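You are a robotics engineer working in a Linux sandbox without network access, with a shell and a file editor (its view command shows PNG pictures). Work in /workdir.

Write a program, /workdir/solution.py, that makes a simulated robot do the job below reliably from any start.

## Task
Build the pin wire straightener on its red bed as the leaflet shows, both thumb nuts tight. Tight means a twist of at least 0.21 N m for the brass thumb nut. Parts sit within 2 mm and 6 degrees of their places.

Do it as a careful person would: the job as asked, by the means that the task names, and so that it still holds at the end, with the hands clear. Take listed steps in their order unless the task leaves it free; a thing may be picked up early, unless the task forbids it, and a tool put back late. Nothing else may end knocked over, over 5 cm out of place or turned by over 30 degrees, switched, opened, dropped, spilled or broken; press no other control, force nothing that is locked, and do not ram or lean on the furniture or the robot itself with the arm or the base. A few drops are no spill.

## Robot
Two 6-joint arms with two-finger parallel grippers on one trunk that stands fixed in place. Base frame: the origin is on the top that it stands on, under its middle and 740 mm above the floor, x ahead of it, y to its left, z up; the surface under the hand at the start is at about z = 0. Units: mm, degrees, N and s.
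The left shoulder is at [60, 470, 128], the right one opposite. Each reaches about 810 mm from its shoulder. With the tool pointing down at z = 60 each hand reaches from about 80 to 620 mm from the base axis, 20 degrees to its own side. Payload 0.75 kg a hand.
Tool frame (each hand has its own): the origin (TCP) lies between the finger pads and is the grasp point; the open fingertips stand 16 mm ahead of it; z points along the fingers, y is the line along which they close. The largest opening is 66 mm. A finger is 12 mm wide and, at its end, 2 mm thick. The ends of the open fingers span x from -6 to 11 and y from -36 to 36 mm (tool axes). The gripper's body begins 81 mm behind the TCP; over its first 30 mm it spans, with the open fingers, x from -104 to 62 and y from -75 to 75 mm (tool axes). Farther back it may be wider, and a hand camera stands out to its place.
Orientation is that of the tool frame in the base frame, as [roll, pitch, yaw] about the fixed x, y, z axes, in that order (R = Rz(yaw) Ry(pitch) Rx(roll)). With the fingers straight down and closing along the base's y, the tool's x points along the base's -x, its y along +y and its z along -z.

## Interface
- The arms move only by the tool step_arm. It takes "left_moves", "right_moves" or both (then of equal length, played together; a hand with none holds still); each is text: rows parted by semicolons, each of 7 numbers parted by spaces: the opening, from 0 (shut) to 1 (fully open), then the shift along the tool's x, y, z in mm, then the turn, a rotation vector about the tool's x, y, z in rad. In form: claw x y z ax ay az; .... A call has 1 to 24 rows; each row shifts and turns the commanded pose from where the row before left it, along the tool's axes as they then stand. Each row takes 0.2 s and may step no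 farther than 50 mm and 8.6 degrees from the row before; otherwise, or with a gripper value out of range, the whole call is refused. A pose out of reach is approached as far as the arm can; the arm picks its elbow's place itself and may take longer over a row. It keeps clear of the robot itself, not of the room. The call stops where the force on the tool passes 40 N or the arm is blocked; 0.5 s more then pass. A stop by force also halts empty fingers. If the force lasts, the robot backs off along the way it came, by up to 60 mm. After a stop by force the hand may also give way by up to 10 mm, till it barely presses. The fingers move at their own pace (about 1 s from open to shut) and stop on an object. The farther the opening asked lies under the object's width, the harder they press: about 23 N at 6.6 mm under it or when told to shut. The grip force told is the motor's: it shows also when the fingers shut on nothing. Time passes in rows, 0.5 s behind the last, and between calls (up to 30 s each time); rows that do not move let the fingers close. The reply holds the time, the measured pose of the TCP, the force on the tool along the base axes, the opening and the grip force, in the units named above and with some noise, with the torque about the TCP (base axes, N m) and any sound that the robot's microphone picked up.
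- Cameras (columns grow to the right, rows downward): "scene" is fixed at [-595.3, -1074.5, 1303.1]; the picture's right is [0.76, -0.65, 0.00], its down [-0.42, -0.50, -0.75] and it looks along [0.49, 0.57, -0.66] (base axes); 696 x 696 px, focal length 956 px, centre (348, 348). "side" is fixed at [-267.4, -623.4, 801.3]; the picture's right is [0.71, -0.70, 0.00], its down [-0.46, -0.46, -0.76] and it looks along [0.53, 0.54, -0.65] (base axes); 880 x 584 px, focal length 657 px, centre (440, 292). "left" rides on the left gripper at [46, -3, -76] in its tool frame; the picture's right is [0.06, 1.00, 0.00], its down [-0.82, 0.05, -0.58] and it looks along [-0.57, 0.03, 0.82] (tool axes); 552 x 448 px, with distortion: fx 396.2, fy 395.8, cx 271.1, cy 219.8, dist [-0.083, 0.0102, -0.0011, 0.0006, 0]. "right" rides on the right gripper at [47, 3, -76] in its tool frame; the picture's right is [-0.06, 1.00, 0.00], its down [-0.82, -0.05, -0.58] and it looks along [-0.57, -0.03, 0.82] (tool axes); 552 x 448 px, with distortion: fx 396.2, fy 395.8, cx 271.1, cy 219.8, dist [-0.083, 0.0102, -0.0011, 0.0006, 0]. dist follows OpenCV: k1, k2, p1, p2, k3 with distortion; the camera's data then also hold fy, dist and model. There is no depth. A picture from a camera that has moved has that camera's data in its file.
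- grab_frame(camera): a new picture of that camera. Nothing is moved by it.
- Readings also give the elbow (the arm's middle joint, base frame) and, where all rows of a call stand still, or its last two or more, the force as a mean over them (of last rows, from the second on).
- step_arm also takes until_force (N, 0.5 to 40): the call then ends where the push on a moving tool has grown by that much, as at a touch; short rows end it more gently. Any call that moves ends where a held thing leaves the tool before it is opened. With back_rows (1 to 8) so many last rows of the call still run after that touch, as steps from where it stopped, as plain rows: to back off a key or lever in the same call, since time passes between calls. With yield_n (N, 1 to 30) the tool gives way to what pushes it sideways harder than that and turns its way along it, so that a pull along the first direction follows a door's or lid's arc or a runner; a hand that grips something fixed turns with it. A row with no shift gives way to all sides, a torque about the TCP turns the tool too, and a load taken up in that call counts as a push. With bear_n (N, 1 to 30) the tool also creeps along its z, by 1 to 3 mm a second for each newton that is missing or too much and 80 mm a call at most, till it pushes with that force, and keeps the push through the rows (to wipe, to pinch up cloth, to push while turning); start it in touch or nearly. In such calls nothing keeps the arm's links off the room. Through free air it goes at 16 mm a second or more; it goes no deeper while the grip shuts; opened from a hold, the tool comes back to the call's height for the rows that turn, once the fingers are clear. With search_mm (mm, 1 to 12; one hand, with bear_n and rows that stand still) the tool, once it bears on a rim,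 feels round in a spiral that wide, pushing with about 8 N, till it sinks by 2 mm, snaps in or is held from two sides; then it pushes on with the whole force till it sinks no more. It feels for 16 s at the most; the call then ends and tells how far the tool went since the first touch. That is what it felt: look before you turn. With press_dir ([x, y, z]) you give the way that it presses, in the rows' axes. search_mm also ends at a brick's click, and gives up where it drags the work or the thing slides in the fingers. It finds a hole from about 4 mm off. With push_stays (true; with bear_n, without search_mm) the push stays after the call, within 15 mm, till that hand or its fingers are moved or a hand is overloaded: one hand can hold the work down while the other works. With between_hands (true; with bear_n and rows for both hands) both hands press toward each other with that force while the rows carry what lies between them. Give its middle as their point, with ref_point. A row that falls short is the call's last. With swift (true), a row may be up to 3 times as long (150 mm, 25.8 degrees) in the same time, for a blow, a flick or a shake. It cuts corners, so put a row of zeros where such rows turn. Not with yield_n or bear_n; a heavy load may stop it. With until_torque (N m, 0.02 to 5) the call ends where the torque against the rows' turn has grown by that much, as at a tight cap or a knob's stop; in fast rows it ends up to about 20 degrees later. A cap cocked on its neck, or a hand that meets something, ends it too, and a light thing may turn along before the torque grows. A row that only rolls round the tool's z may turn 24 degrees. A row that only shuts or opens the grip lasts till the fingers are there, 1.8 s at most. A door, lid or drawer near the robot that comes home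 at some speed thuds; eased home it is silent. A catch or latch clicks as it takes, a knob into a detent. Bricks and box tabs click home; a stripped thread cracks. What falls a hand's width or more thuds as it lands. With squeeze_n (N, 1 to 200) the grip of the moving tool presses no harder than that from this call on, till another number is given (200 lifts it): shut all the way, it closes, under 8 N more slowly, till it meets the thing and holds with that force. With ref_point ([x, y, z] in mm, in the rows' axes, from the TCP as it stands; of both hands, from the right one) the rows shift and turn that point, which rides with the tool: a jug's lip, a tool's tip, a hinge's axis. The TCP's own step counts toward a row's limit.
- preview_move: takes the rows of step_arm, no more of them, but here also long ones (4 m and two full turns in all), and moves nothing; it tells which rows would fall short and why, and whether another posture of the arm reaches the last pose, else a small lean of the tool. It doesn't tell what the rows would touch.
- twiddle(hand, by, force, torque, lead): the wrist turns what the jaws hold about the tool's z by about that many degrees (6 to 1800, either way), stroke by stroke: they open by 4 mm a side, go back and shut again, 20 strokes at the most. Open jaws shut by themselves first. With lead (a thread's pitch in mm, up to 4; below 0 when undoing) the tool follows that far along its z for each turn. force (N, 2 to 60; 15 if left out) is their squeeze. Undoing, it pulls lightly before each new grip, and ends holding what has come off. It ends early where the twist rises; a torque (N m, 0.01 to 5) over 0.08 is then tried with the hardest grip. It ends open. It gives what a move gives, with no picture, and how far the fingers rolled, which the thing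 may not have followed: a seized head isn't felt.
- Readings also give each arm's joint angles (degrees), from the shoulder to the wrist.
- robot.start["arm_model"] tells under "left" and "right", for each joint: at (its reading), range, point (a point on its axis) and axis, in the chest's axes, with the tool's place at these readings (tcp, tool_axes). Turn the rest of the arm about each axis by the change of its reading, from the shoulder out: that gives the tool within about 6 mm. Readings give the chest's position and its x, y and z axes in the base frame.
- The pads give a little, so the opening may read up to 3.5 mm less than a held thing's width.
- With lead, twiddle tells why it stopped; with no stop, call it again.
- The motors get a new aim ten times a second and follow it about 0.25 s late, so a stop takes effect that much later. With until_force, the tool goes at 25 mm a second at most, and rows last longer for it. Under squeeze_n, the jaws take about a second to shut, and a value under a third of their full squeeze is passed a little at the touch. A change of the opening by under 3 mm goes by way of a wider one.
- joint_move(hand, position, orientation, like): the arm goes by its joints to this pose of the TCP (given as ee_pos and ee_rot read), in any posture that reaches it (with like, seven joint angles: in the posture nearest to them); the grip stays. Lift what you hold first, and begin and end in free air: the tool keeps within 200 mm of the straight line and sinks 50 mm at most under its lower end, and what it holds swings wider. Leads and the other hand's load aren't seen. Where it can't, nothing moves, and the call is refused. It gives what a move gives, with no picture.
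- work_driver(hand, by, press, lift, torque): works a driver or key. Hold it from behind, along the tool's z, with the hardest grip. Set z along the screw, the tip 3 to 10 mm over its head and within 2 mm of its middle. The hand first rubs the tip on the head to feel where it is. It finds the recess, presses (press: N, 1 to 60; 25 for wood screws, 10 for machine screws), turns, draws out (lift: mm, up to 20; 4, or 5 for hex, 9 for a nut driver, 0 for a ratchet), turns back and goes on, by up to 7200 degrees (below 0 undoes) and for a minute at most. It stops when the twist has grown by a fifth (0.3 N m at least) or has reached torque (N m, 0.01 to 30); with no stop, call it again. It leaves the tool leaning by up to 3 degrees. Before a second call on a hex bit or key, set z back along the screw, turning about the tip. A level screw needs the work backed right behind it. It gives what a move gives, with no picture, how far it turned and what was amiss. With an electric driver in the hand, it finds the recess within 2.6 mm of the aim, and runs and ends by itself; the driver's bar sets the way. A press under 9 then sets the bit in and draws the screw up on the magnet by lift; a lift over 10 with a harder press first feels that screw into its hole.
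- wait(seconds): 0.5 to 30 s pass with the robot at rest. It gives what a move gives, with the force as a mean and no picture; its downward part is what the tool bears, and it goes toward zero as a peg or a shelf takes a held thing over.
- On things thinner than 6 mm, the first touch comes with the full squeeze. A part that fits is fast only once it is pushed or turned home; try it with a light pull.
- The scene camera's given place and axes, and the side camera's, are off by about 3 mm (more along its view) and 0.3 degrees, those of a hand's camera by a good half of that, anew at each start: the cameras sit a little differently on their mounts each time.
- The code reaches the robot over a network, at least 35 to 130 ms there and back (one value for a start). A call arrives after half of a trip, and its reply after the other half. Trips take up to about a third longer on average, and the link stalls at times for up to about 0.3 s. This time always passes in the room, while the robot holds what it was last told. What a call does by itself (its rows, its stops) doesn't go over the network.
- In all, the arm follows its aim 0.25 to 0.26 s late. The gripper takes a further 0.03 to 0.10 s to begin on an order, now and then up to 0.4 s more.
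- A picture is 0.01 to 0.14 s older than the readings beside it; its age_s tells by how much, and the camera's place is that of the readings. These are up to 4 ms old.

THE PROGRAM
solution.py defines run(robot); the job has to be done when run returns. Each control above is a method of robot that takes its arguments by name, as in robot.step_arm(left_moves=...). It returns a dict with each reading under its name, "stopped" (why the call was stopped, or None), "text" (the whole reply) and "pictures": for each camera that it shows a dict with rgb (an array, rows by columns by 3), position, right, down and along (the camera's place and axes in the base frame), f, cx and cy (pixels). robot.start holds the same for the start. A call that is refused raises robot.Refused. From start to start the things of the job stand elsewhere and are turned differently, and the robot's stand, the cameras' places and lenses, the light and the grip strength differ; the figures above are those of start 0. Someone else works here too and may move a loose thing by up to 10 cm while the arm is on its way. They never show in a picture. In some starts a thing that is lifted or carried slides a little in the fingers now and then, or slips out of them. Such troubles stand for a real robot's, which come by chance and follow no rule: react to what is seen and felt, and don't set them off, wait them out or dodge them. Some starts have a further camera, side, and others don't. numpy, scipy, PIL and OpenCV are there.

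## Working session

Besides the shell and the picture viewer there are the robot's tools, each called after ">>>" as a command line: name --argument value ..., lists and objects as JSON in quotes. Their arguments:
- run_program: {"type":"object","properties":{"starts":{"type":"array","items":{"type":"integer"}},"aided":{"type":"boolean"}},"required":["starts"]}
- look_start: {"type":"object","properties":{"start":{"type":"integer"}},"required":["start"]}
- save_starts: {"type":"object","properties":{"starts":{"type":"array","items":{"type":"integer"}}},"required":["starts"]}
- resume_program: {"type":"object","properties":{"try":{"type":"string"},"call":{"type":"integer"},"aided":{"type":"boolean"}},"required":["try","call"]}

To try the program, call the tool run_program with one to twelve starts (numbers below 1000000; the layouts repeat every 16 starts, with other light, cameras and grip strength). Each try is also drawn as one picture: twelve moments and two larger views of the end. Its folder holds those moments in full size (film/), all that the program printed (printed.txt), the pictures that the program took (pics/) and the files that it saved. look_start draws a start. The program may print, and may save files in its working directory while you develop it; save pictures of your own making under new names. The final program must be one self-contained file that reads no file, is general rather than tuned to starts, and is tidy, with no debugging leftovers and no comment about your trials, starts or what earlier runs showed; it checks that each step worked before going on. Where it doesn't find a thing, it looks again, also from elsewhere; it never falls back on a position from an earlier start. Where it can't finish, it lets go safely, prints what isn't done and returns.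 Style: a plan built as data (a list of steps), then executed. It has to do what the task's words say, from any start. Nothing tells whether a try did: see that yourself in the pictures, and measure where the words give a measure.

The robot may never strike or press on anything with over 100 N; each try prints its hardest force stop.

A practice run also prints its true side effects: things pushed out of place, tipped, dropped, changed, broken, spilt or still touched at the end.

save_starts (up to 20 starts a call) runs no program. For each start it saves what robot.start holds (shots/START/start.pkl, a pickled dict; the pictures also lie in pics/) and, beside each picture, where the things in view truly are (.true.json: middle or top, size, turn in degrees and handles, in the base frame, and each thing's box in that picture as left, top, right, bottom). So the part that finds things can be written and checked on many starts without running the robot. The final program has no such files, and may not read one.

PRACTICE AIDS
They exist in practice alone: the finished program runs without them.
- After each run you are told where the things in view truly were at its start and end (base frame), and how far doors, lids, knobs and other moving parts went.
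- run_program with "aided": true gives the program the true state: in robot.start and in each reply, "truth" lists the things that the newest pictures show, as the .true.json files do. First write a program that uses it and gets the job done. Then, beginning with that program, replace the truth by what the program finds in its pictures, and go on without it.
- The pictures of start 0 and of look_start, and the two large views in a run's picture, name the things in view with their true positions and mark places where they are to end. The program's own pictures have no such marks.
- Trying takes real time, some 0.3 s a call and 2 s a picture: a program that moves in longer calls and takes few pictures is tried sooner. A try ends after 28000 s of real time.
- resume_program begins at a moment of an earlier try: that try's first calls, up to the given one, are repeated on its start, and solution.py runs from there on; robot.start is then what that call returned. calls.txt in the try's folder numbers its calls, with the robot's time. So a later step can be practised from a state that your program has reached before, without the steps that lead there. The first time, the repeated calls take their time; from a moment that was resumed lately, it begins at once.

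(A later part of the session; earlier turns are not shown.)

>>> run_program --starts '[185,186,187,188,189,190,191,192,193,194,195,196]'

```text
start 185: the program ran to its end; ended at 1183 s after 1114 calls; force stops 0; side effects: none; picture: runs/046_start185/film.png
truly, at the start (base frame, mm): roller axle middle [380.0, 374.0, 34.0], turned -90.0 degrees; brass spacer middle [412.0, -33.0, 5.0], turned -149.0 degrees; grooved roller middle [206.0, -248.0, 9.0], turned 68.0 degrees; roller axle middle [380.0, 332.0, 34.0], turned -90.0 degrees; brass spacer middle [199.0, 289.0, 5.0], turned -108.0 degrees; grooved roller middle [239.0, -433.0, 9.0], turned 133.0 degrees; roller axle middle [380.0, 290.0, 34.0], turned -90.0 degrees; brass spacer middle [415.0, 66.0, 5.0], turned -134.0 degrees; grooved roller middle [196.0, -162.0, 9.0], turned -74.0 degrees; roller axle middle [380.0, 248.0, 34.0], turned -90.0 degrees; brass spacer middle [247.0, 309.0, 5.0], turned -43.0 degrees; grooved roller middle [288.0, -151.0, 9.0], turned -151.0 degrees; roller axle middle [380.0, 206.0, 34.0], turned -90.0 degrees; brass spacer middle [162.0, 43.0, 5.0], turned -118.0 degrees; grooved roller middle [264.0, 21.0, 9.0], turned -54.0 degrees; black bridge plate middle [400.0, -280.0, 21.0], turned -90.0 degrees
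truly, at the end (base frame, mm): roller axle middle [348.0, 66.0, 32.0], turned -126.0 degrees; brass spacer middle [347.0, -46.0, 25.0], turned -117.0 degrees; roller axle middle [312.0, 38.0, 32.0], turned -127.0 degrees; brass spacer middle [312.0, 38.0, 25.0], turned -70.0 degrees; grooved roller middle [348.0, 66.0, 38.0], turned -84.0 degrees; roller axle middle [348.0, 10.0, 32.0], turned -124.0 degrees; brass spacer middle [313.0, -18.0, 25.0], turned -156.0 degrees; grooved roller middle [312.0, 38.0, 38.0], turned -22.0 degrees; roller axle middle [312.0, -18.0, 32.0], turned -124.0 degrees; brass spacer middle [347.0, 65.0, 25.0], turned -65.0 degrees; grooved roller middle [312.0, -18.0, 38.0], turned 164.0 degrees; roller axle middle [347.0, -46.0, 32.0], turned -135.0 degrees; brass spacer middle [348.0, 10.0, 25.0], turned -102.0 degrees; grooved roller middle [348.0, 10.0, 38.0], turned -127.0 degrees; black bridge plate middle [331.0, 10.0, 51.0], turned -90.0 degrees; brass thumb nut middle [330.0, -88.0, 62.0], turned -165.0 degrees

start 186: the program ran to its end; ended at 1137 s after 1039 calls; force stops 0; side effects: none; picture: runs/046_start186/film.png
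truly, at the start (base frame, mm): roller axle middle [380.0, 324.0, 34.0], turned -90.0 degrees; brass spacer middle [354.0, 110.0, 5.0], turned -43.0 degrees; grooved roller middle [153.0, 4.0, 9.0], turned -82.0 degrees; roller axle middle [380.0, 282.0, 34.0], turned -90.0 degrees; brass spacer middle [277.0, 202.0, 5.0], turned 49.0 degrees; grooved roller middle [179.0, -98.0, 9.0], turned 101.0 degrees; roller axle middle [380.0, 240.0, 34.0], turned -90.0 degrees; brass spacer middle [418.0, 159.0, 5.0], turned -81.0 degrees; grooved roller middle [229.0, -295.0, 9.0], turned -12.0 degrees; roller axle middle [380.0, 198.0, 34.0], turned -90.0 degrees; brass spacer middle [262.0, -135.0, 5.0], turned -66.0 degrees; grooved roller middle [324.0, -278.0, 9.0], turned 89.0 degrees; roller axle middle [380.0, 156.0, 34.0], turned -90.0 degrees; brass spacer middle [201.0, 179.0, 5.0], turned -77.0 degrees; grooved roller middle [485.0, -306.0, 9.0], turned 84.0 degrees; black bridge plate middle [400.0, -330.0, 21.0], turned -90.0 degrees
truly, at the end (base frame, mm): roller axle middle [348.0, 16.0, 32.0], turned -124.0 degrees; grooved roller middle [313.0, -68.0, 38.0], turned -150.0 degrees; roller axle middle [312.0, -12.0, 32.0], turned -125.0 degrees; brass spacer middle [312.0, -12.0, 25.0], turned 42.0 degrees; grooved roller middle [347.0, -40.0, 38.0], turned 37.0 degrees; roller axle middle [347.0, -40.0, 32.0], turned -140.0 degrees; grooved roller middle [348.0, -96.0, 38.0], turned 47.0 degrees; roller axle middle [313.0, -68.0, 32.0], turned -133.0 degrees; brass spacer middle [348.0, -96.0, 25.0], turned -22.0 degrees; grooved roller middle [312.0, -12.0, 38.0], turned 49.0 degrees; roller axle middle [348.0, -96.0, 32.0], turned -147.0 degrees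; brass spacer middle [348.0, 16.0, 25.0], turned -85.0 degrees; grooved roller middle [348.0, 16.0, 38.0], turned 130.0 degrees; black bridge plate middle [330.0, -41.0, 51.0], turned -90.0 degrees; brass thumb nut middle [330.0, -138.0, 62.0], turned -114.0 degrees; brass thumb nut middle [330.0, 58.0, 62.0], turned 15.0 degrees

start 187: the program ran to its end; ended at 1170 s after 1141 calls; force stops 0; side effects: none; picture: runs/046_start187/film.png
truly, at the start (base frame, mm): roller axle middle [330.0, 324.0, 34.0], turned -90.0 degrees; brass spacer middle [150.0, -16.0, 5.0], turned -18.0 degrees; grooved roller middle [407.0, -150.0, 9.0], turned -87.0 degrees; roller axle middle [330.0, 282.0, 34.0], turned -90.0 degrees; brass spacer middle [351.0, 70.0, 5.0], turned -53.0 degrees; grooved roller middle [465.0, -300.0, 9.0], turned -132.0 degrees; roller axle middle [330.0, 240.0, 34.0], turned -90.0 degrees; brass spacer middle [248.0, 232.0, 5.0], turned 55.0 degrees; grooved roller middle [232.0, -328.0, 9.0], turned 58.0 degrees; roller axle middle [330.0, 198.0, 34.0], turned -90.0 degrees; brass spacer middle [199.0, 155.0, 5.0], turned -120.0 degrees; grooved roller middle [155.0, 67.0, 9.0], turned 63.0 degrees; roller axle middle [330.0, 156.0, 34.0], turned -90.0 degrees; brass spacer middle [290.0, 110.0, 5.0], turned -48.0 degrees; grooved roller middle [136.0, -187.0, 9.0], turned 34.0 degrees; black bridge plate middle [350.0, -330.0, 21.0], turned -90.0 degrees
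truly, at the end (base frame, mm): roller axle middle [298.0, 16.0, 32.0], turned -124.0 degrees; brass spacer middle [298.0, -96.0, 25.0], turned -40.0 degrees; grooved roller middle [298.0, -40.0, 38.0], turned -138.0 degrees; roller axle middle [262.0, -12.0, 32.0], turned -133.0 degrees; brass spacer middle [263.0, -68.0, 25.0], turned 53.0 degrees; grooved roller middle [298.0, 17.0, 38.0], turned -102.0 degrees; grooved roller middle [298.0, -96.0, 38.0], turned 120.0 degrees; roller axle middle [263.0, -68.0, 32.0], turned -76.0 degrees; brass spacer middle [262.0, -12.0, 25.0], turned -111.0 degrees; grooved roller middle [263.0, -68.0, 38.0], turned -4.0 degrees; grooved roller middle [262.0, -12.0, 38.0], turned 28.0 degrees; black bridge plate middle [280.0, -40.0, 51.0], turned -90.0 degrees; brass thumb nut middle [280.0, 58.0, 62.0], turned 54.0 degrees; brass thumb nut middle [280.0, -138.0, 62.0], turned 174.0 degrees; door leaf middle [300.0, -590.0, 58.0], turned -90.0 degrees; frame leaf middle [300.0, -681.0, 58.0], turned 90.0 degrees

start 188: the program ran to its end; ended at 1165 s after 1053 calls; force stops 0; side effects: none; picture: runs/046_start188/film.png
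truly, at the start (base frame, mm): roller axle middle [380.0, 324.0, 34.0], turned -90.0 degrees; brass spacer middle [262.0, -32.0, 5.0], turned 92.0 degrees; grooved roller middle [197.0, -222.0, 9.0], turned 115.0 degrees; roller axle middle [380.0, 282.0, 34.0], turned -90.0 degrees; brass spacer middle [313.0, 229.0, 5.0], turned 98.0 degrees; grooved roller middle [281.0, -473.0, 9.0], turned 29.0 degrees; roller axle middle [380.0, 240.0, 34.0], turned -90.0 degrees; brass spacer middle [401.0, -46.0, 5.0], turned 164.0 degrees; grooved roller middle [493.0, -411.0, 9.0], turned 42.0 degrees; roller axle middle [380.0, 198.0, 34.0], turned -90.0 degrees; brass spacer middle [425.0, 104.0, 5.0], turned 119.0 degrees; grooved roller middle [31.0, -326.0, 9.0], turned 56.0 degrees; roller axle middle [380.0, 156.0, 34.0], turned -90.0 degrees; brass spacer middle [450.0, -70.0, 5.0], turned 64.0 degrees; grooved roller middle [166.0, -360.0, 9.0], turned -127.0 degrees; black bridge plate middle [400.0, -330.0, 21.0], turned -90.0 degrees
truly, at the end (base frame, mm): roller axle middle [348.0, 16.0, 32.0], turned -124.0 degrees; brass spacer middle [312.0, -68.0, 25.0], turned 145.0 degrees; grooved roller middle [348.0, -40.0, 38.0], turned 57.0 degrees; roller axle middle [313.0, -12.0, 32.0], turned -104.0 degrees; brass spacer middle [348.0, 16.0, 25.0], turned 83.0 degrees; grooved roller middle [348.0, 16.0, 38.0], turned 158.0 degrees; roller axle middle [348.0, -40.0, 32.0], turned -133.0 degrees; brass spacer middle [348.0, -96.0, 25.0], turned -143.0 degrees; grooved roller middle [347.0, -95.0, 38.0], turned 139.0 degrees; roller axle middle [312.0, -68.0, 32.0], turned -133.0 degrees; brass spacer middle [313.0, -12.0, 25.0], turned 104.0 degrees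; grooved roller middle [313.0, -13.0, 38.0], turned -9.0 degrees; roller axle middle [347.0, -96.0, 32.0], turned -168.0 degrees; brass spacer middle [347.0, -40.0, 25.0], turned 73.0 degrees; grooved roller middle [312.0, -68.0, 38.0], turned 23.0 degrees; black bridge plate middle [330.0, -41.0, 51.0], turned -90.0 degrees

start 189: the program ran to its end; ended at 1135 s after 1037 calls; force stops 0; side effects: none; picture: runs/046_start189/film.png
truly, at the start (base frame, mm): roller axle middle [380.0, 574.0, 34.0], turned -90.0 degrees; brass spacer middle [553.0, 441.0, 5.0], turned -59.0 degrees; grooved roller middle [208.0, -190.0, 9.0], turned 19.0 degrees; roller axle middle [380.0, 532.0, 34.0], turned -90.0 degrees; brass spacer middle [280.0, 434.0, 5.0], turned 30.0 degrees; grooved roller middle [326.0, -39.0, 9.0], turned 105.0 degrees; roller axle middle [380.0, 490.0, 34.0], turned -90.0 degrees; brass spacer middle [267.0, 312.0, 5.0], turned -112.0 degrees; grooved roller middle [297.0, -134.0, 9.0], turned -37.0 degrees; roller axle middle [380.0, 448.0, 34.0], turned -90.0 degrees; brass spacer middle [252.0, 494.0, 5.0], turned -41.0 degrees; grooved roller middle [250.0, 109.0, 9.0], turned -22.0 degrees; roller axle middle [380.0, 406.0, 34.0], turned -90.0 degrees; brass spacer middle [445.0, 387.0, 5.0], turned 32.0 degrees; grooved roller middle [45.0, 158.0, 9.0], turned 158.0 degrees; black bridge plate middle [400.0, -80.0, 21.0], turned -90.0 degrees
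truly, at the end (base frame, mm): roller axle middle [348.0, 266.0, 32.0], turned -158.0 degrees; grooved roller middle [348.0, 266.0, 38.0], turned 124.0 degrees; roller axle middle [312.0, 238.0, 32.0], turned -146.0 degrees; brass spacer middle [348.0, 210.0, 25.0], turned -7.0 degrees; grooved roller middle [313.0, 182.0, 38.0], turned 180.0 degrees; roller axle middle [348.0, 209.0, 32.0], turned -143.0 degrees; grooved roller middle [347.0, 154.0, 38.0], turned -149.0 degrees; roller axle middle [313.0, 182.0, 32.0], turned -143.0 degrees; brass spacer middle [312.0, 238.0, 25.0], turned -93.0 degrees; grooved roller middle [348.0, 209.0, 38.0], turned -7.0 degrees; roller axle middle [347.0, 154.0, 32.0], turned -127.0 degrees; brass spacer middle [313.0, 182.0, 25.0], turned -58.0 degrees; grooved roller middle [312.0, 238.0, 38.0], turned -127.0 degrees; black bridge plate middle [330.0, 210.0, 51.0], turned -90.0 degrees; brass thumb nut middle [330.0, 112.0, 62.0], turned 27.0 degrees; brass thumb nut middle [330.0, 308.0, 62.0], turned -155.0 degrees

start 190: the program ran to its end; ended at 1143 s after 995 calls; force stops 0; side effects: none; picture: runs/046_start190/film.png
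truly, at the start (base frame, mm): roller axle middle [380.0, 324.0, 34.0], turned -90.0 degrees; brass spacer middle [355.0, 374.0, 5.0], turned 6.0 degrees; grooved roller middle [226.0, -455.0, 9.0], turned -149.0 degrees; roller axle middle [380.0, 282.0, 34.0], turned -90.0 degrees; brass spacer middle [421.0, -185.0, 5.0], turned -118.0 degrees; grooved roller middle [176.0, -282.0, 9.0], turned 17.0 degrees; roller axle middle [380.0, 240.0, 34.0], turned -90.0 degrees; brass spacer middle [156.0, 47.0, 5.0], turned -98.0 degrees; grooved roller middle [217.0, -97.0, 9.0], turned 71.0 degrees; roller axle middle [380.0, 198.0, 34.0], turned -90.0 degrees; brass spacer middle [222.0, 359.0, 5.0], turned -138.0 degrees; grooved roller middle [563.0, -364.0, 9.0], turned 59.0 degrees; roller axle middle [380.0, 156.0, 34.0], turned -90.0 degrees; brass spacer middle [575.0, 232.0, 5.0], turned 5.0 degrees; grooved roller middle [112.0, -79.0, 9.0], turned 68.0 degrees; black bridge plate middle [400.0, -330.0, 21.0], turned -90.0 degrees
truly, at the end (base frame, mm): roller axle middle [348.0, 16.0, 32.0], turned -120.0 degrees; brass spacer middle [348.0, 16.0, 25.0], turned -24.0 degrees; grooved roller middle [348.0, 16.0, 38.0], turned 23.0 degrees; roller axle middle [313.0, -12.0, 32.0], turned -136.0 degrees; brass spacer middle [348.0, -96.0, 25.0], turned -125.0 degrees; grooved roller middle [313.0, -12.0, 38.0], turned -52.0 degrees; roller axle middle [348.0, -40.0, 32.0], turned -131.0 degrees; brass spacer middle [313.0, -68.0, 25.0], turned -113.0 degrees; grooved roller middle [348.0, -40.0, 38.0], turned 5.0 degrees; roller axle middle [312.0, -68.0, 32.0], turned -149.0 degrees; brass spacer middle [313.0, -12.0, 25.0], turned -71.0 degrees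; grooved roller middle [347.0, -96.0, 38.0], turned -91.0 degrees; roller axle middle [347.0, -96.0, 32.0], turned -147.0 degrees; brass spacer middle [348.0, -40.0, 25.0], turned -17.0 degrees; grooved roller middle [312.0, -68.0, 38.0], turned -8.0 degrees; black bridge plate middle [330.0, -41.0, 51.0], turned -90.0 degrees

start 191: the program ran to its end; ended at 1491 s after 1422 calls; force stops 0; side effects: none; picture: runs/046_start191/film.png
truly, at the start (base frame, mm): roller axle middle [380.0, 374.0, 34.0], turned -90.0 degrees; brass spacer middle [225.0, 58.0, 5.0], turned -146.0 degrees; grooved roller middle [121.0, 1.0, 9.0], turned 15.0 degrees; roller axle middle [380.0, 332.0, 34.0], turned -90.0 degrees; brass spacer middle [238.0, 430.0, 5.0], turned -53.0 degrees; grooved roller middle [257.0, -293.0, 9.0], turned 80.0 degrees; roller axle middle [380.0, 290.0, 34.0], turned -90.0 degrees; brass spacer middle [392.0, 157.0, 5.0], turned 172.0 degrees; grooved roller middle [443.0, -37.0, 9.0], turned 32.0 degrees; roller axle middle [380.0, 248.0, 34.0], turned -90.0 degrees; brass spacer middle [423.0, 206.0, 5.0], turned -65.0 degrees; grooved roller middle [224.0, -12.0, 9.0], turned -50.0 degrees; roller axle middle [380.0, 206.0, 34.0], turned -90.0 degrees; brass spacer middle [274.0, 250.0, 5.0], turned -173.0 degrees; grooved roller middle [534.0, -251.0, 9.0], turned 117.0 degrees; black bridge plate middle [400.0, -280.0, 21.0], turned -90.0 degrees
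truly, at the end (base frame, mm): roller axle middle [348.0, 66.0, 32.0], turned -125.0 degrees; brass spacer middle [348.0, -45.0, 25.0], turned -153.0 degrees; grooved roller middle [313.0, 38.0, 38.0], turned 52.0 degrees; roller axle middle [313.0, 38.0, 32.0], turned -126.0 degrees; grooved roller middle [348.0, -45.0, 38.0], turned 148.0 degrees; roller axle middle [348.0, 11.0, 32.0], turned -131.0 degrees; brass spacer middle [313.0, -18.0, 25.0], turned 51.0 degrees; grooved roller middle [348.0, 11.0, 38.0], turned 54.0 degrees; roller axle middle [313.0, -17.0, 32.0], turned -126.0 degrees; brass spacer middle [348.0, 10.0, 25.0], turned 46.0 degrees; grooved roller middle [313.0, -17.0, 38.0], turned -102.0 degrees; roller axle middle [348.0, -45.0, 32.0], turned -122.0 degrees; brass spacer middle [313.0, 38.0, 25.0], turned 170.0 degrees; grooved roller middle [348.0, 66.0, 38.0], turned 176.0 degrees; black bridge plate middle [330.0, 11.0, 51.0], turned -90.0 degrees; brass thumb nut middle [330.0, 108.0, 62.0], turned 54.0 degrees

start 192: the program ran to its end; ended at 1102 s after 1040 calls; force stops 0; side effects: none; picture: runs/046_start192/film.png
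truly, at the start (base frame, mm): roller axle middle [330.0, 374.0, 34.0], turned -90.0 degrees; brass spacer middle [195.0, 315.0, 5.0], turned -106.0 degrees; grooved roller middle [185.0, -158.0, 9.0], turned -65.0 degrees; roller axle middle [330.0, 332.0, 34.0], turned -90.0 degrees; brass spacer middle [183.0, 76.0, 5.0], turned -138.0 degrees; grooved roller middle [421.0, -298.0, 9.0], turned 11.0 degrees; roller axle middle [330.0, 290.0, 34.0], turned -90.0 degrees; brass spacer middle [80.0, 233.0, 5.0], turned -74.0 degrees; grooved roller middle [98.0, -321.0, 9.0], turned 170.0 degrees; roller axle middle [330.0, 248.0, 34.0], turned -90.0 degrees; brass spacer middle [271.0, 338.0, 5.0], turned 104.0 degrees; grooved roller middle [218.0, -348.0, 9.0], turned -75.0 degrees; roller axle middle [330.0, 206.0, 34.0], turned -90.0 degrees; brass spacer middle [345.0, 60.0, 5.0], turned -140.0 degrees; grooved roller middle [110.0, -16.0, 9.0], turned 1.0 degrees; black bridge plate middle [350.0, -280.0, 21.0], turned -90.0 degrees
truly, at the end (base frame, mm): roller axle middle [297.0, 66.0, 32.0], turned -124.0 degrees; brass spacer middle [262.0, 38.0, 25.0], turned -106.0 degrees; grooved roller middle [263.0, -17.0, 38.0], turned -125.0 degrees; roller axle middle [263.0, 38.0, 32.0], turned -123.0 degrees; brass spacer middle [263.0, -18.0, 25.0], turned -122.0 degrees; grooved roller middle [263.0, 38.0, 38.0], turned 124.0 degrees; roller axle middle [298.0, 10.0, 32.0], turned -123.0 degrees; brass spacer middle [298.0, 10.0, 25.0], turned -44.0 degrees; grooved roller middle [297.0, 66.0, 38.0], turned -31.0 degrees; roller axle middle [263.0, -17.0, 32.0], turned -112.0 degrees; brass spacer middle [298.0, 66.0, 25.0], turned 82.0 degrees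; grooved roller middle [298.0, -45.0, 38.0], turned -7.0 degrees; roller axle middle [298.0, -46.0, 32.0], turned -89.0 degrees; brass spacer middle [298.0, -46.0, 25.0], turned -12.0 degrees; grooved roller middle [298.0, 10.0, 38.0], turned 45.0 degrees; black bridge plate middle [280.0, 11.0, 51.0], turned -90.0 degrees

start 193: the program ran to its end; ended at 1115 s after 1054 calls; force stops 0; side effects: none; picture: runs/046_start193/film.png
truly, at the start (base frame, mm): roller axle middle [330.0, 324.0, 34.0], turned -90.0 degrees; brass spacer middle [271.0, 144.0, 5.0], turned -109.0 degrees; grooved roller middle [101.0, -238.0, 9.0], turned 156.0 degrees; roller axle middle [330.0, 282.0, 34.0], turned -90.0 degrees; brass spacer middle [422.0, 221.0, 5.0], turned -99.0 degrees; grooved roller middle [378.0, -128.0, 9.0], turned -108.0 degrees; roller axle middle [330.0, 240.0, 34.0], turned -90.0 degrees; brass spacer middle [521.0, 268.0, 5.0], turned 171.0 degrees; grooved roller middle [156.0, -25.0, 9.0], turned -124.0 degrees; roller axle middle [330.0, 198.0, 34.0], turned -90.0 degrees; brass spacer middle [192.0, 63.0, 5.0], turned 156.0 degrees; grooved roller middle [207.0, -452.0, 9.0], turned 40.0 degrees; roller axle middle [330.0, 156.0, 34.0], turned -90.0 degrees; brass spacer middle [217.0, 170.0, 5.0], turned -12.0 degrees; grooved roller middle [163.0, -156.0, 9.0], turned 146.0 degrees; black bridge plate middle [350.0, -330.0, 21.0], turned -90.0 degrees
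truly, at the end (base frame, mm): roller axle middle [297.0, 16.0, 32.0], turned -124.0 degrees; brass spacer middle [263.0, -68.0, 25.0], turned -153.0 degrees; grooved roller middle [298.0, -96.0, 38.0], turned 179.0 degrees; roller axle middle [263.0, -12.0, 32.0], turned -135.0 degrees; brass spacer middle [263.0, -12.0, 25.0], turned -120.0 degrees; grooved roller middle [298.0, -40.0, 38.0], turned -175.0 degrees; roller axle middle [298.0, -40.0, 32.0], turned -134.0 degrees; brass spacer middle [297.0, 16.0, 25.0], turned 135.0 degrees; grooved roller middle [263.0, -68.0, 38.0], turned 161.0 degrees; roller axle middle [262.0, -68.0, 32.0], turned -144.0 degrees; brass spacer middle [298.0, -96.0, 25.0], turned 141.0 degrees; grooved roller middle [297.0, 16.0, 38.0], turned -110.0 degrees; roller axle middle [298.0, -96.0, 32.0], turned -146.0 degrees; brass spacer middle [298.0, -40.0, 25.0], turned 41.0 degrees; grooved roller middle [263.0, -12.0, 38.0], turned 65.0 degrees; black bridge plate middle [280.0, -41.0, 51.0], turned -90.0 degrees

start 194: the program ran to its end; ended at 1207 s after 1092 calls; force stops 0; side effects: none; picture: runs/046_start194/film.png
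truly, at the start (base frame, mm): roller axle middle [380.0, 424.0, 34.0], turned -90.0 degrees; brass spacer middle [256.0, 493.0, 5.0], turned -143.0 degrees; grooved roller middle [262.0, 201.0, 9.0], turned -12.0 degrees; roller axle middle [380.0, 382.0, 34.0], turned -90.0 degrees; brass spacer middle [458.0, 102.0, 5.0], turned 75.0 degrees; grooved roller middle [279.0, -152.0, 9.0], turned 108.0 degrees; roller axle middle [380.0, 340.0, 34.0], turned -90.0 degrees; brass spacer middle [251.0, -41.0, 5.0], turned -76.0 degrees; grooved roller middle [241.0, -311.0, 9.0], turned 168.0 degrees; roller axle middle [380.0, 298.0, 34.0], turned -90.0 degrees; brass spacer middle [459.0, 47.0, 5.0], turned -143.0 degrees; grooved roller middle [181.0, -13.0, 9.0], turned 26.0 degrees; roller axle middle [380.0, 256.0, 34.0], turned -90.0 degrees; brass spacer middle [108.0, 204.0, 5.0], turned -74.0 degrees; grooved roller middle [305.0, -219.0, 9.0], turned -86.0 degrees; black bridge plate middle [400.0, -230.0, 21.0], turned -90.0 degrees
truly, at the end (base frame, mm): roller axle middle [347.0, 116.0, 32.0], turned -124.0 degrees; brass spacer middle [348.0, 116.0, 25.0], turned 164.0 degrees; grooved roller middle [348.0, 60.0, 38.0], turned 33.0 degrees; roller axle middle [312.0, 88.0, 32.0], turned -126.0 degrees; brass spacer middle [348.0, 60.0, 25.0], turned 75.0 degrees; grooved roller middle [313.0, 88.0, 38.0], turned 117.0 degrees; roller axle middle [348.0, 60.0, 32.0], turned -122.0 degrees; brass spacer middle [347.0, 4.0, 25.0], turned -91.0 degrees; grooved roller middle [347.0, 116.0, 38.0], turned -13.0 degrees; roller axle middle [313.0, 32.0, 32.0], turned -128.0 degrees; brass spacer middle [312.0, 32.0, 25.0], turned -151.0 degrees;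 grooved roller middle [313.0, 32.0, 38.0], turned 114.0 degrees; roller axle middle [348.0, 4.0, 32.0], turned -123.0 degrees; brass spacer middle [312.0, 88.0, 25.0], turned -51.0 degrees; grooved roller middle [347.0, 4.0, 38.0], turned 153.0 degrees; black bridge plate middle [330.0, 60.0, 51.0], turned -90.0 degrees

start 195: the program ran to its end; ended at 1038 s after 968 calls; force stops 0; side effects: none; picture: runs/046_start195/film.png
truly, at the start (base frame, mm): roller axle middle [380.0, 324.0, 34.0], turned -90.0 degrees; brass spacer middle [410.0, -46.0, 5.0], turned 67.0 degrees; grooved roller middle [247.0, -90.0, 9.0], turned 65.0 degrees; roller axle middle [380.0, 282.0, 34.0], turned -90.0 degrees; brass spacer middle [323.0, 200.0, 5.0], turned -126.0 degrees; grooved roller middle [129.0, -172.0, 9.0], turned -170.0 degrees; roller axle middle [380.0, 240.0, 34.0], turned -90.0 degrees; brass spacer middle [238.0, 303.0, 5.0], turned 29.0 degrees; grooved roller middle [421.0, -102.0, 9.0], turned 57.0 degrees; roller axle middle [380.0, 198.0, 34.0], turned -90.0 degrees; brass spacer middle [263.0, 53.0, 5.0], turned -25.0 degrees; grooved roller middle [541.0, -357.0, 9.0], turned -178.0 degrees; roller axle middle [380.0, 156.0, 34.0], turned -90.0 degrees; brass spacer middle [103.0, 225.0, 5.0], turned -165.0 degrees; grooved roller middle [62.0, -295.0, 9.0], turned -96.0 degrees; black bridge plate middle [400.0, -330.0, 21.0], turned -90.0 degrees
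truly, at the end (base frame, mm): roller axle middle [348.0, 16.0, 32.0], turned -124.0 degrees; brass spacer middle [348.0, -96.0, 25.0], turned 91.0 degrees; grooved roller middle [312.0, -68.0, 38.0], turned 50.0 degrees; roller axle middle [312.0, -12.0, 32.0], turned -126.0 degrees; brass spacer middle [348.0, -40.0, 25.0], turned -163.0 degrees; grooved roller middle [313.0, -12.0, 38.0], turned 115.0 degrees; roller axle middle [348.0, -40.0, 32.0], turned -133.0 degrees; brass spacer middle [348.0, 16.0, 25.0], turned 14.0 degrees; grooved roller middle [348.0, -40.0, 38.0], turned 94.0 degrees; roller axle middle [312.0, -68.0, 32.0], turned -149.0 degrees; brass spacer middle [312.0, -68.0, 25.0], turned 29.0 degrees; grooved roller middle [347.0, -96.0, 38.0], turned -88.0 degrees; roller axle middle [348.0, -96.0, 32.0], turned -146.0 degrees; brass spacer middle [313.0, -12.0, 25.0], turned -82.0 degrees; grooved roller middle [348.0, 16.0, 38.0], turned 107.0 degrees; black bridge plate middle [330.0, -41.0, 51.0], turned -90.0 degrees

start 196: the program ran to its end; ended at 1265 s after 1192 calls; force stops 0; side effects: none; picture: runs/046_start196/film.png
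truly, at the start (base frame, mm): roller axle middle [380.0, 374.0, 34.0], turned -90.0 degrees; brass spacer middle [262.0, 135.0, 5.0], turned 112.0 degrees; grooved roller middle [336.0, -408.0, 9.0], turned -85.0 degrees; roller axle middle [380.0, 332.0, 34.0], turned -90.0 degrees; brass spacer middle [115.0, 186.0, 5.0], turned -49.0 degrees; grooved roller middle [241.0, -200.0, 9.0], turned -64.0 degrees; roller axle middle [380.0, 290.0, 34.0], turned -90.0 degrees; brass spacer middle [226.0, 221.0, 5.0], turned -137.0 degrees; grooved roller middle [112.0, -78.0, 9.0], turned -153.0 degrees; roller axle middle [380.0, 248.0, 34.0], turned -90.0 degrees; brass spacer middle [337.0, 230.0, 5.0], turned 16.0 degrees; grooved roller middle [249.0, 25.0, 9.0], turned 130.0 degrees; roller axle middle [380.0, 206.0, 34.0], turned -90.0 degrees; brass spacer middle [306.0, 291.0, 5.0], turned -134.0 degrees; grooved roller middle [314.0, -173.0, 9.0], turned 2.0 degrees; black bridge plate middle [400.0, -280.0, 21.0], turned -90.0 degrees
truly, at the end (base frame, mm): roller axle middle [348.0, 66.0, 32.0], turned -152.0 degrees; brass spacer middle [348.0, -46.0, 25.0], turned 59.0 degrees; grooved roller middle [348.0, 66.0, 38.0], turned 5.0 degrees; roller axle middle [313.0, 38.0, 32.0], turned -124.0 degrees; brass spacer middle [313.0, 38.0, 25.0], turned -27.0 degrees; grooved roller middle [347.0, -46.0, 38.0], turned 11.0 degrees; roller axle middle [348.0, 10.0, 32.0], turned -127.0 degrees; brass spacer middle [348.0, 10.0, 25.0], turned -144.0 degrees; grooved roller middle [313.0, 38.0, 38.0], turned -95.0 degrees; roller axle middle [312.0, -18.0, 32.0], turned -126.0 degrees; brass spacer middle [313.0, -18.0, 25.0], turned -45.0 degrees;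 grooved roller middle [348.0, 10.0, 38.0], turned 148.0 degrees; roller axle middle [347.0, -46.0, 32.0], turned -145.0 degrees; brass spacer middle [348.0, 66.0, 25.0], turned -149.0 degrees; grooved roller middle [312.0, -18.0, 38.0], turned -28.0 degrees; black bridge plate middle [329.0, 10.0, 51.0], turned -90.0 degrees
```

```bash
cd /workdir && wc -c runs/046_*/printed.txt && cat dev/ends.py && cat dev/seq.py && cat dev/around.py && python3 dev/ends.py 046
```

```text
0 runs/046_start185/printed.txt
0 runs/046_start186/printed.txt
0 runs/046_start187/printed.txt
0 runs/046_start188/printed.txt
0 runs/046_start189/printed.txt
0 runs/046_start190/printed.txt
0 runs/046_start191/printed.txt
0 runs/046_start192/printed.txt
0 runs/046_start193/printed.txt
0 runs/046_start194/printed.txt
0 runs/046_start195/printed.txt
0 runs/046_start196/printed.txt
0 total
"""clean runs: montage of the end view + last close-up of each nut, and a letter per picture"""
import sys,glob,json,re,cv2,numpy as np
tiles=[]
for d in sorted(glob.glob(f'/workdir/runs/{sys.argv[1]}_*'),key=lambda d:int(d.split('start')[-1])):
    s=int(d.split('start')[-1]); t=json.load(open(glob.glob(f'/workdir/shots/{s%16}/pics/*scene*.true.json')[0])) if False else None
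    L=s%16; bed=np.array([280 if L in(0,1,6,7,8,11) else 330,{13:210,5:110,2:60}.get(L,-40 if L in(1,3,6,7,8,10,11,12,14) else 10),40.])
    cam=json.load(open(d+'/pics/000_scene.json')); r=bed-cam['position']
    px=np.array([r@cam['right'],r@cam['down']])/(r@cam['along'])*cam['f']+[cam['cx'],cam['cy']]
    end=cv2.imread(sorted(glob.glob(d+'/film/*.png'))[-1]); px=px*end.shape[0]/(2*cam['cy'])+[(end.shape[1]-end.shape[0]*cam['cx']/cam['cy'])/2,0]
    crop=cv2.resize(cv2.getRectSubPix(end,(100,100),tuple(px)),(200,200),interpolation=cv2.INTER_CUBIC)
    pics=sorted(glob.glob(d+'/pics/*_left.json')+glob.glob(d+'/pics/*_right.json'),key=lambda p:int(p.split('/')[-1].split('_')[0]))
    info=[(p,json.load(open(p))) for p in pics][2:]
    tip=lambda j:np.array(j['position'])+98*np.array(j['along'])
    near=lambda y:[p for p,j in info if np.linalg.norm(tip(j)[:2]-bed[:2]-[0,y])<45 and 135<j['position'][2]<160]
    row=[crop]+[cv2.resize(cv2.imread(near(y)[-1][:-4]+'png')[80:320,190:370],(150,200)) for y in(-98,98)]
    t=np.hstack(row); cv2.putText(t,str(s),(4,16),0,.55,(0,255,255),1); tiles.append(t)
    # H high view, L look before a grip, g grip on the table, b at the bed
    def letter(j):
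        p=tip(j); at=abs(p[0]-bed[0])<45 and abs(p[1]-bed[1])<125
        return 'H' if j['position'][2]>235 else 'b' if at and p[2]>22 else 'L' if p[2]>(75 if p[1]>bed[1]+180 and abs(p[0]-bed[0]-50)<25 else 40) else 'g'
    w=''.join(letter(j) for p,j in info); k=w.index('Lg')
    print(s,w[k:],[info[k+m.start()][0].split('/')[-1][:-5] for m in re.finditer('H+',w[k:])])
while len(tiles)%3: tiles.append(tiles[0]*0)
cv2.imwrite('/workdir/v/a.png',np.vstack([np.hstack(tiles[i:i+3]) for i in range(0,len(tiles),3)]))
"""seq.py run start -> letter and picture number of each hand picture"""
import sys,glob,json,numpy as np
run=sys.argv[1]
for s in map(int,sys.argv[2:]):
    d=f'/workdir/runs/{run}_start{s}'
    L=s%16; bed=np.array([280 if L in(0,1,6,7,8,11) else 330,{13:210,5:110,2:60}.get(L,-40 if L in(1,3,6,7,8,10,11,12,14) else 10),40.])
    pics=sorted(glob.glob(d+'/pics/*_left.json')+glob.glob(d+'/pics/*_right.json'),key=lambda p:int(p.split('/')[-1].split('_')[0]))
    info=[(p,json.load(open(p))) for p in pics][2:]
    tip=lambda j:np.array(j['position'])+98*np.array(j['along'])
    def letter(j):
        p=tip(j); at=abs(p[0]-bed[0])<45 and abs(p[1]-bed[1])<125
        return 'H' if j['position'][2]>235 else 'b' if at and p[2]>22 else 'L' if p[2]>(75 if p[1]>bed[1]+180 and abs(p[0]-bed[0]-50)<25 else 40) else 'g'
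    w=''.join(letter(j) for p,j in info); k=w.index('Lg')
    print(s,' '.join(letter(j)+p.split('/')[-1].split('_')[0]+p.split('/')[-1].split('_')[1][0] for p,j in info[k:]))
"""around.py run start:call[:before:after] ... -> one row of pictures for each"""
import sys,glob,cv2,numpy as np
rows=[]
for a in sys.argv[2:]:
    s,c,*r=map(int,a.split(':')); b,f=r or (2,3)
    pics=sorted(glob.glob(f'/workdir/runs/{sys.argv[1]}_start{s}/pics/*.png'),key=lambda p:int(p.split('/')[-1].split('_')[0]))
    n=[int(p.split('/')[-1].split('_')[0]) for p in pics]; i=int(np.searchsorted(n,c)); row=[]
    for k in range(i-b,i+f):
        t=cv2.resize(cv2.imread(pics[k]),(276,224),interpolation=cv2.INTER_AREA); cv2.putText(t,f'{s}/{n[k]}',(4,16),0,.5,(0,255,255),1); row.append(t)
    rows.append(np.hstack(row))
w=max(r.shape[1] for r in rows)
cv2.imwrite('/workdir/v/a.png',np.vstack([np.pad(r,((0,0),(0,w-r.shape[1]),(0,0))) for r in rows]))
185 LgbbLgbbLgbbLgbbLgbbLgbbLgbbLgbbLgbbLgbbLgbbLgbbLgbbLgbbLgbbLgbbbbbbLgbbbbbbbbbbbbLgbbbbbbbbbbbb []
186 LgbbbLgbbLgbbLgbbLgbbLgbbggbbLgbbLgbbLgbbLgbbLgbbLgbbLgbbLgbbLgbbLLgbbbbbbbbbbbLgbbbbbbbbbbbb []
187 LgbbLgbbLgbbbLgbbLgbbLgbbLgbbLgbbLgbbLgbbLgbbLgbbLHLgbbLgbbLgbbLgbbbbbLgbbbbbbbbbbbbLgbbbbbbbbbbbb ['662_right']
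188 LgbbLgbbLgbbbLgbbLgbbLgbbLgbbLgbbLgbbLgbbLgbbLgbbLgHLgHLgbbLgbbLgbbLgbbbLgbbbbbbbbbbbLgbbbbbbbbbbb ['680_right', '704_right']
189 LgbbLgbbLgbbLgbbLgbbbbLgbbLgbbLgbbLgbbLgbbLgbbLgbbLgbbLgbbLgbbLgLgbbbLLgbbbbbbbbbbbbLgbbbbbbbbbbb []
190 LgbbLgbbLgbbLgbbLgbbLgbbLgbbLgbbLgbbLgbbLgbbLgbbLgbbLgbbLgbbLgbbLLgbbbbbbbbbbbbLgbbbbbbbbbb []
191 LgbbLgbbLgbbLgbbLgbbbLgbbLgbbLgbbLgbbLgbbLgbbLgbbLgbbLgbbLgbbLgbbLLgbbbbbbbbbbbbbbbbbbbbbLgbbbbbbbbbbbbbbb []
192 LgbbLgbbLgbbbLgbbLgbbLgbbLgbbLgbbLgbbLgbbLgbbLgbbLgbbLgbbLgbbLgbbbLgHLgbbbbbbbbbbbLgbbbbbbbbbb ['845_right']
193 LgbbLgbbLgbbLgbbLgbbLgbbLgbbLgbbLgbbLgbbLgbbLgbbLgbbLgbbbLgbbLgbbbLgbbbbbbbbbbbLgbbbbbbbbbbbb []
194 LgbbLgbbLgbbbLgbbLgbbLgbbLgbbLgbbLgbbLgbbLgbbLgbbLHLgbbLgbbLgbbLgLgbbbLgbbbbbbbbbbbLgbbbbbbbbbb ['695_left']
195 LgbbLgbbLgbbLgbbLgbbLgbbLgbbLgbbLgbbLgbbLgbbLgbbLgbbLgbbLgbbLgbbbLgbbbbbbbbbbbbLgbbbbbbbbbb []
196 LgbbLgbbLgbbLgbbLgbHbHLLLgLgbbLgbbLgbbLgbbLgbbLgbbLHLLLgbbLgbbLgbbLgHLgbbLgbbLgbbbLgbHHHLgbbbbbbbbbbbLgbbbbbbbbbbb ['315_left', '322_left', '651_left', '799_right', '956_right']
```

```bash
cd /workdir && python3 dev/seq.py 046 185 186 187 188 189 190 191 192 193 194 195 196 2>&1 | cut -c1-1500
```

```text
185 L099l g113l b122l b140l L143l g157l b166l b187l L191l g206l b212l b237l L240l g254l b261l b288l L292l g305l b312l b328l L332r g344r b348r b370r L374l g386l b390l b421l L425l g435l b439l b461l L464l g476l b480l b501l L504l g515l b519l b540l L543l g555l b560l b576l L580r g595r b599r b620r L624l g641l b646l b664l L668r g683r b687r b705r L710r g722r b727r b753r L756r g767r b771r b792r b797r b805r b816r b827r L832l g844l b848l b864l b870r b882r b891r b898r b907r b915r b924r b932r b962r b995r L999r g1010r b1015r b1032r b1037l b1049l b1061l b1071l b1081l b1090l b1098l b1108l b1139l b1171l
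186 L148l g164l b174l b177l b199l L202l g216l b223l b240l L243l g256l b260l b275l L278l g291l b297l b318l L321l g334l b341l b368l L373r g384r b388r b408r g413l g424l b431l b453l L457l g468l b472l b495l L498l g509l b514l b538l L542l g552l b556l b577l L581r g594r b598r b617r L620r g633r b638r b655r L658r g671r b676r b695r L698r g710r b715r b732r L735r g749r b754r b773r L776r g787r b792r b803r L811r L814r g825r b829r b846r b850r b863r b874r b882r b889r b897r b906r b916r b932r L938l g951l b955l b968l b972l b987l b1000l b1007l b1014l b1022l b1031l b1042l b1073l b1095l
187 L104l g121l b128l b150l L154l g169l b177l b196l L200l g213l b219l b233l b259l L262l g276l b285l b299l L302l g317l b324l b346l L350r g363r b367r b388r L394l g403l b407l b434l L438l g449l b453l b479l L482l g494l b498l b527l L530l g541l b546l b567l L571r g584r b588r b617r L620r g633r b638r b656r L659r H662r L665r g678r b682r b708r L712r g725r b729r b750r L753r g766r b770r b789r L792r g802r b806r b824r b833r b847r b863r L866r g879r b883r b895r b899r b910r b920r b931r b940r b954r b965r b972r b1002r b1026r L1030r g1043r b1047r b1064r b1068l b1079l b1090l b1099l b1106l b1113l b1122l b1133l b1166l b1199l
188 L100l g116l b123l b152l L155l g170l b177l b194l L198l g211l b217l b235l b261l L264l g277l b284l b307l L310l g324l b332l b349l L354r g365r b369r b395r L398r g413r b418r b437r L440r g453r b457r b477r L481l g492l b496l b524l L527l g538l b542l b568l L572r g587r b591r b618r L621r g633r b639r b658r L661r g675r H680r L683r g696r H704r L708l g722l b727l b744l L748r g760r b765r b786r L790r g802r b807r b827r L830r g841r b846r b858r b867r L871l g882l b887l b900l b905r b919r b930r b937r b944r b952r b960r b969r b985r L992l g1004l b1008l b1028l b1031l b1041l b1051l b1061l b1069l b1078l b1089l b1096l b1110l
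189 L131l g145l b151l b168l L171l g185l b191l b206l L209l g223l b228l b242l L245l g259l b265l b282l L285l g299l b304l b307l b311l b335l L339l g350l b354l b378l L382l g393l b397l b418l L421l g433l b437l b462l L465l g476l b481l b501l L506l g517l b522l b544l L547l g560l b564l b591l L595l g608l b612l b631l L634l g646l b650l b667l L670l g682l b686l b707l L710l g723l b728l b746l L750r g761r L781l g791l b796l b807l b817l L828l L831l g844l b848l b861l b865l b877l b887l b897l b906l b914l b923l b931l b960l b976l L980l g992l b996l b1008l b1013l b1025l b1034l b1042l b1051l b1059l b1069l b1077l b1091l
190 L105l g119l b126l b146l L150l g166l b174l b190l L194l g208l b214l b241l L244l g258l b265l b286l L289l g303l b309l b336l L340r g352r b356r b376r L379r g391r b395r b417r L421l g435l b439l b462l L465l g475l b480l b496l L499l g510l b514l b533l L537r g549r b554r b572r L575r g589r b593r b621r L624r g636r b640r b659r L663r g676r b682r b703r L708r g720r b725r b751r L754r g764r b768r b781r L791r L794r g806r b810r b822r b827r b839r b847r b855r b864r b872r b884r b895r b921r b934r L941l g957l b961l b979l b983l b994l b1003l b1011l b1019l b1028l b1037l b1050l
191 L134l g147l b153l b170l L173l g190l b197l b219l L222l g237l b244l b265l L268l g283l b291l b306l L309l g323l b328l b352l b374l L379r g390r b394r b415r L420l g432l b438l b457l L461l g472l b476l b497l L500l g511l b516l b536l L539l g550l b554l b581l L585r g598r b602r b631r L634r g652r b656r b675r L679l g693l b697l b725l L729r g742r b746r b768r L771r g786r b790r b819r L822r g831r b835r b853r L862r L865r g877r b881r b895r b899r b915r b922r b930r b937r b945r b955r b965r b975r b1007r b1029r b1063r b1096r b1107r b1139r b1170r b1174r b1207r b1235r L1241l g1253l b1258l b1279l b1283l b1298l b1308l b1317l b1327l b1334l b1341l b1357l b1379l b1406l b1433l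 b1465l b1482l
192 L130l g144l b152l b174l L178l g191l b200l b217l L220l g234l b244l b261l b284l L287l g301l b307l b327l L330l g345l b350l b368l L372l g384l b390l b418l L421l g433l b437l b464l L467l g478l b482l b505l L508l g518l b522l b543l L546l g557l b561l b579l L582l g595l b599l b616l L621r g634r b638r b657r L660r g671r b675r b694r L697r g709r b713r b740r L743r g755r b761r b786r L789r g800r b804r b815r b824r L827r g840r H845r L848r g860r b864r b879r b883r b895r b906r b915r b922r b929r b936r b945r b969r L975l g987l b992l b1005l b1009l b1024l b1036l b1049l b1058l b1067l b1076l b1094l
193 L114l g129l b136l b160l L164l g177l b185l b209l L213l g228l b234l b260l L263l g278l b283l b306l L309l g322l b330l b346l L350r g362r b366r b393r L397l g410l b414l b443l L447l g459l b463l b491l L494l g509l b513l b542l L545l g559l b563l b582l L586r g598r b602r b626r L629r g645r b649r b665r L668r g681r b685r b712r L715r g727r b731r b741r b759r L762r g775r b780r b800r L803r g814r b818r b833r b842r L845r g856r b862r b874r b877r b888r b898r b908r b915r b922r b929r b937r b951r L957l g967l b972l b989l b993l b1005l b1014l b1032l b1040l b1051l b1060l b1068l b1095l b1110l
194 L137l g152l b159l b180l L184l g198l b203l b222l L226l g239l b247l b260l b278l L281l g295l b300l b322l L325l g339l b345l b367l L370l g386l b390l b422l L425l g437l b441l b464l L467l g478l b482l b510l L513l g523l b528l b552l L555l g567l b571l b602l L605l g618l b623l b642l L645l g660l b664l b688l L692l H695l L699l g711l b715l b735l L740r g752r b758r b778r L782r g795r b800r b826r L831r g841r L859l g871l b876l b888l b897l L901r g914r b918r b930r b934r b947r b955r b964r b977r b986r b998r b1007r b1031r L1038l g1050l b1054l b1070l b1074l b1086l b1101l b1109l b1116l b1123l b1133l b1146l
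195 L105l g121l b129l b155l L159l g173l b182l b200l L203l g216l b223l b244l L247l g261l b270l b286l L289l g302l b308l b325l L329r g342r b346r b367r L371r g385r b390r b410r L415l g425l b429l b452l L455l g466l b470l b496l L499l g509l b514l b533l L538r g551r b555r b574r L577r g589r b593r b613r L616r g628r b633r b654r L657r g671r b676r b695r L699r g711r b716r b738r L741r g752r b756r b779r b787r L790r g801r b805r b819r b823r b833r b840r b850r b858r b868r b875r b886r b896r b915r L922l g934l b938l b950l b954l b967l b977l b984l b991l b998l b1007l b1021l
196 L112l g130l b138l b157l L160l g173l b179l b198l L201l g215l b222l b249l L252l g267l b273l b289l L292l g306l b312l H315l b318l H322l L326l L329l L332l g345l L369l g383l b390l b405l L408l g419l b424l b452l L455l g472l b476l b502l L505l g517l b521l b545l L548l g559l b564l b597l L600l g612l b616l b645l L648l H651l L654l L657l L661l g673l b677l b696l L701r g713r b717r b733r L738l g751l b755l b777l L781r g793r H799r L802r g816r b820r b838r L842r g855r b859r b887r L890r g901r b905r b924r b933r L936r g948r b953r H956r H959r H962r L965r g980r b984r b1008r b1012r b1025r b1034r b1044r b1053r b1062r b1073r b1089r b1109r L1113r g1124r b1130r b1151r b1155l b1168l b1180l b1190l b1199l b1208l b1217l b1228l b1250l
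```

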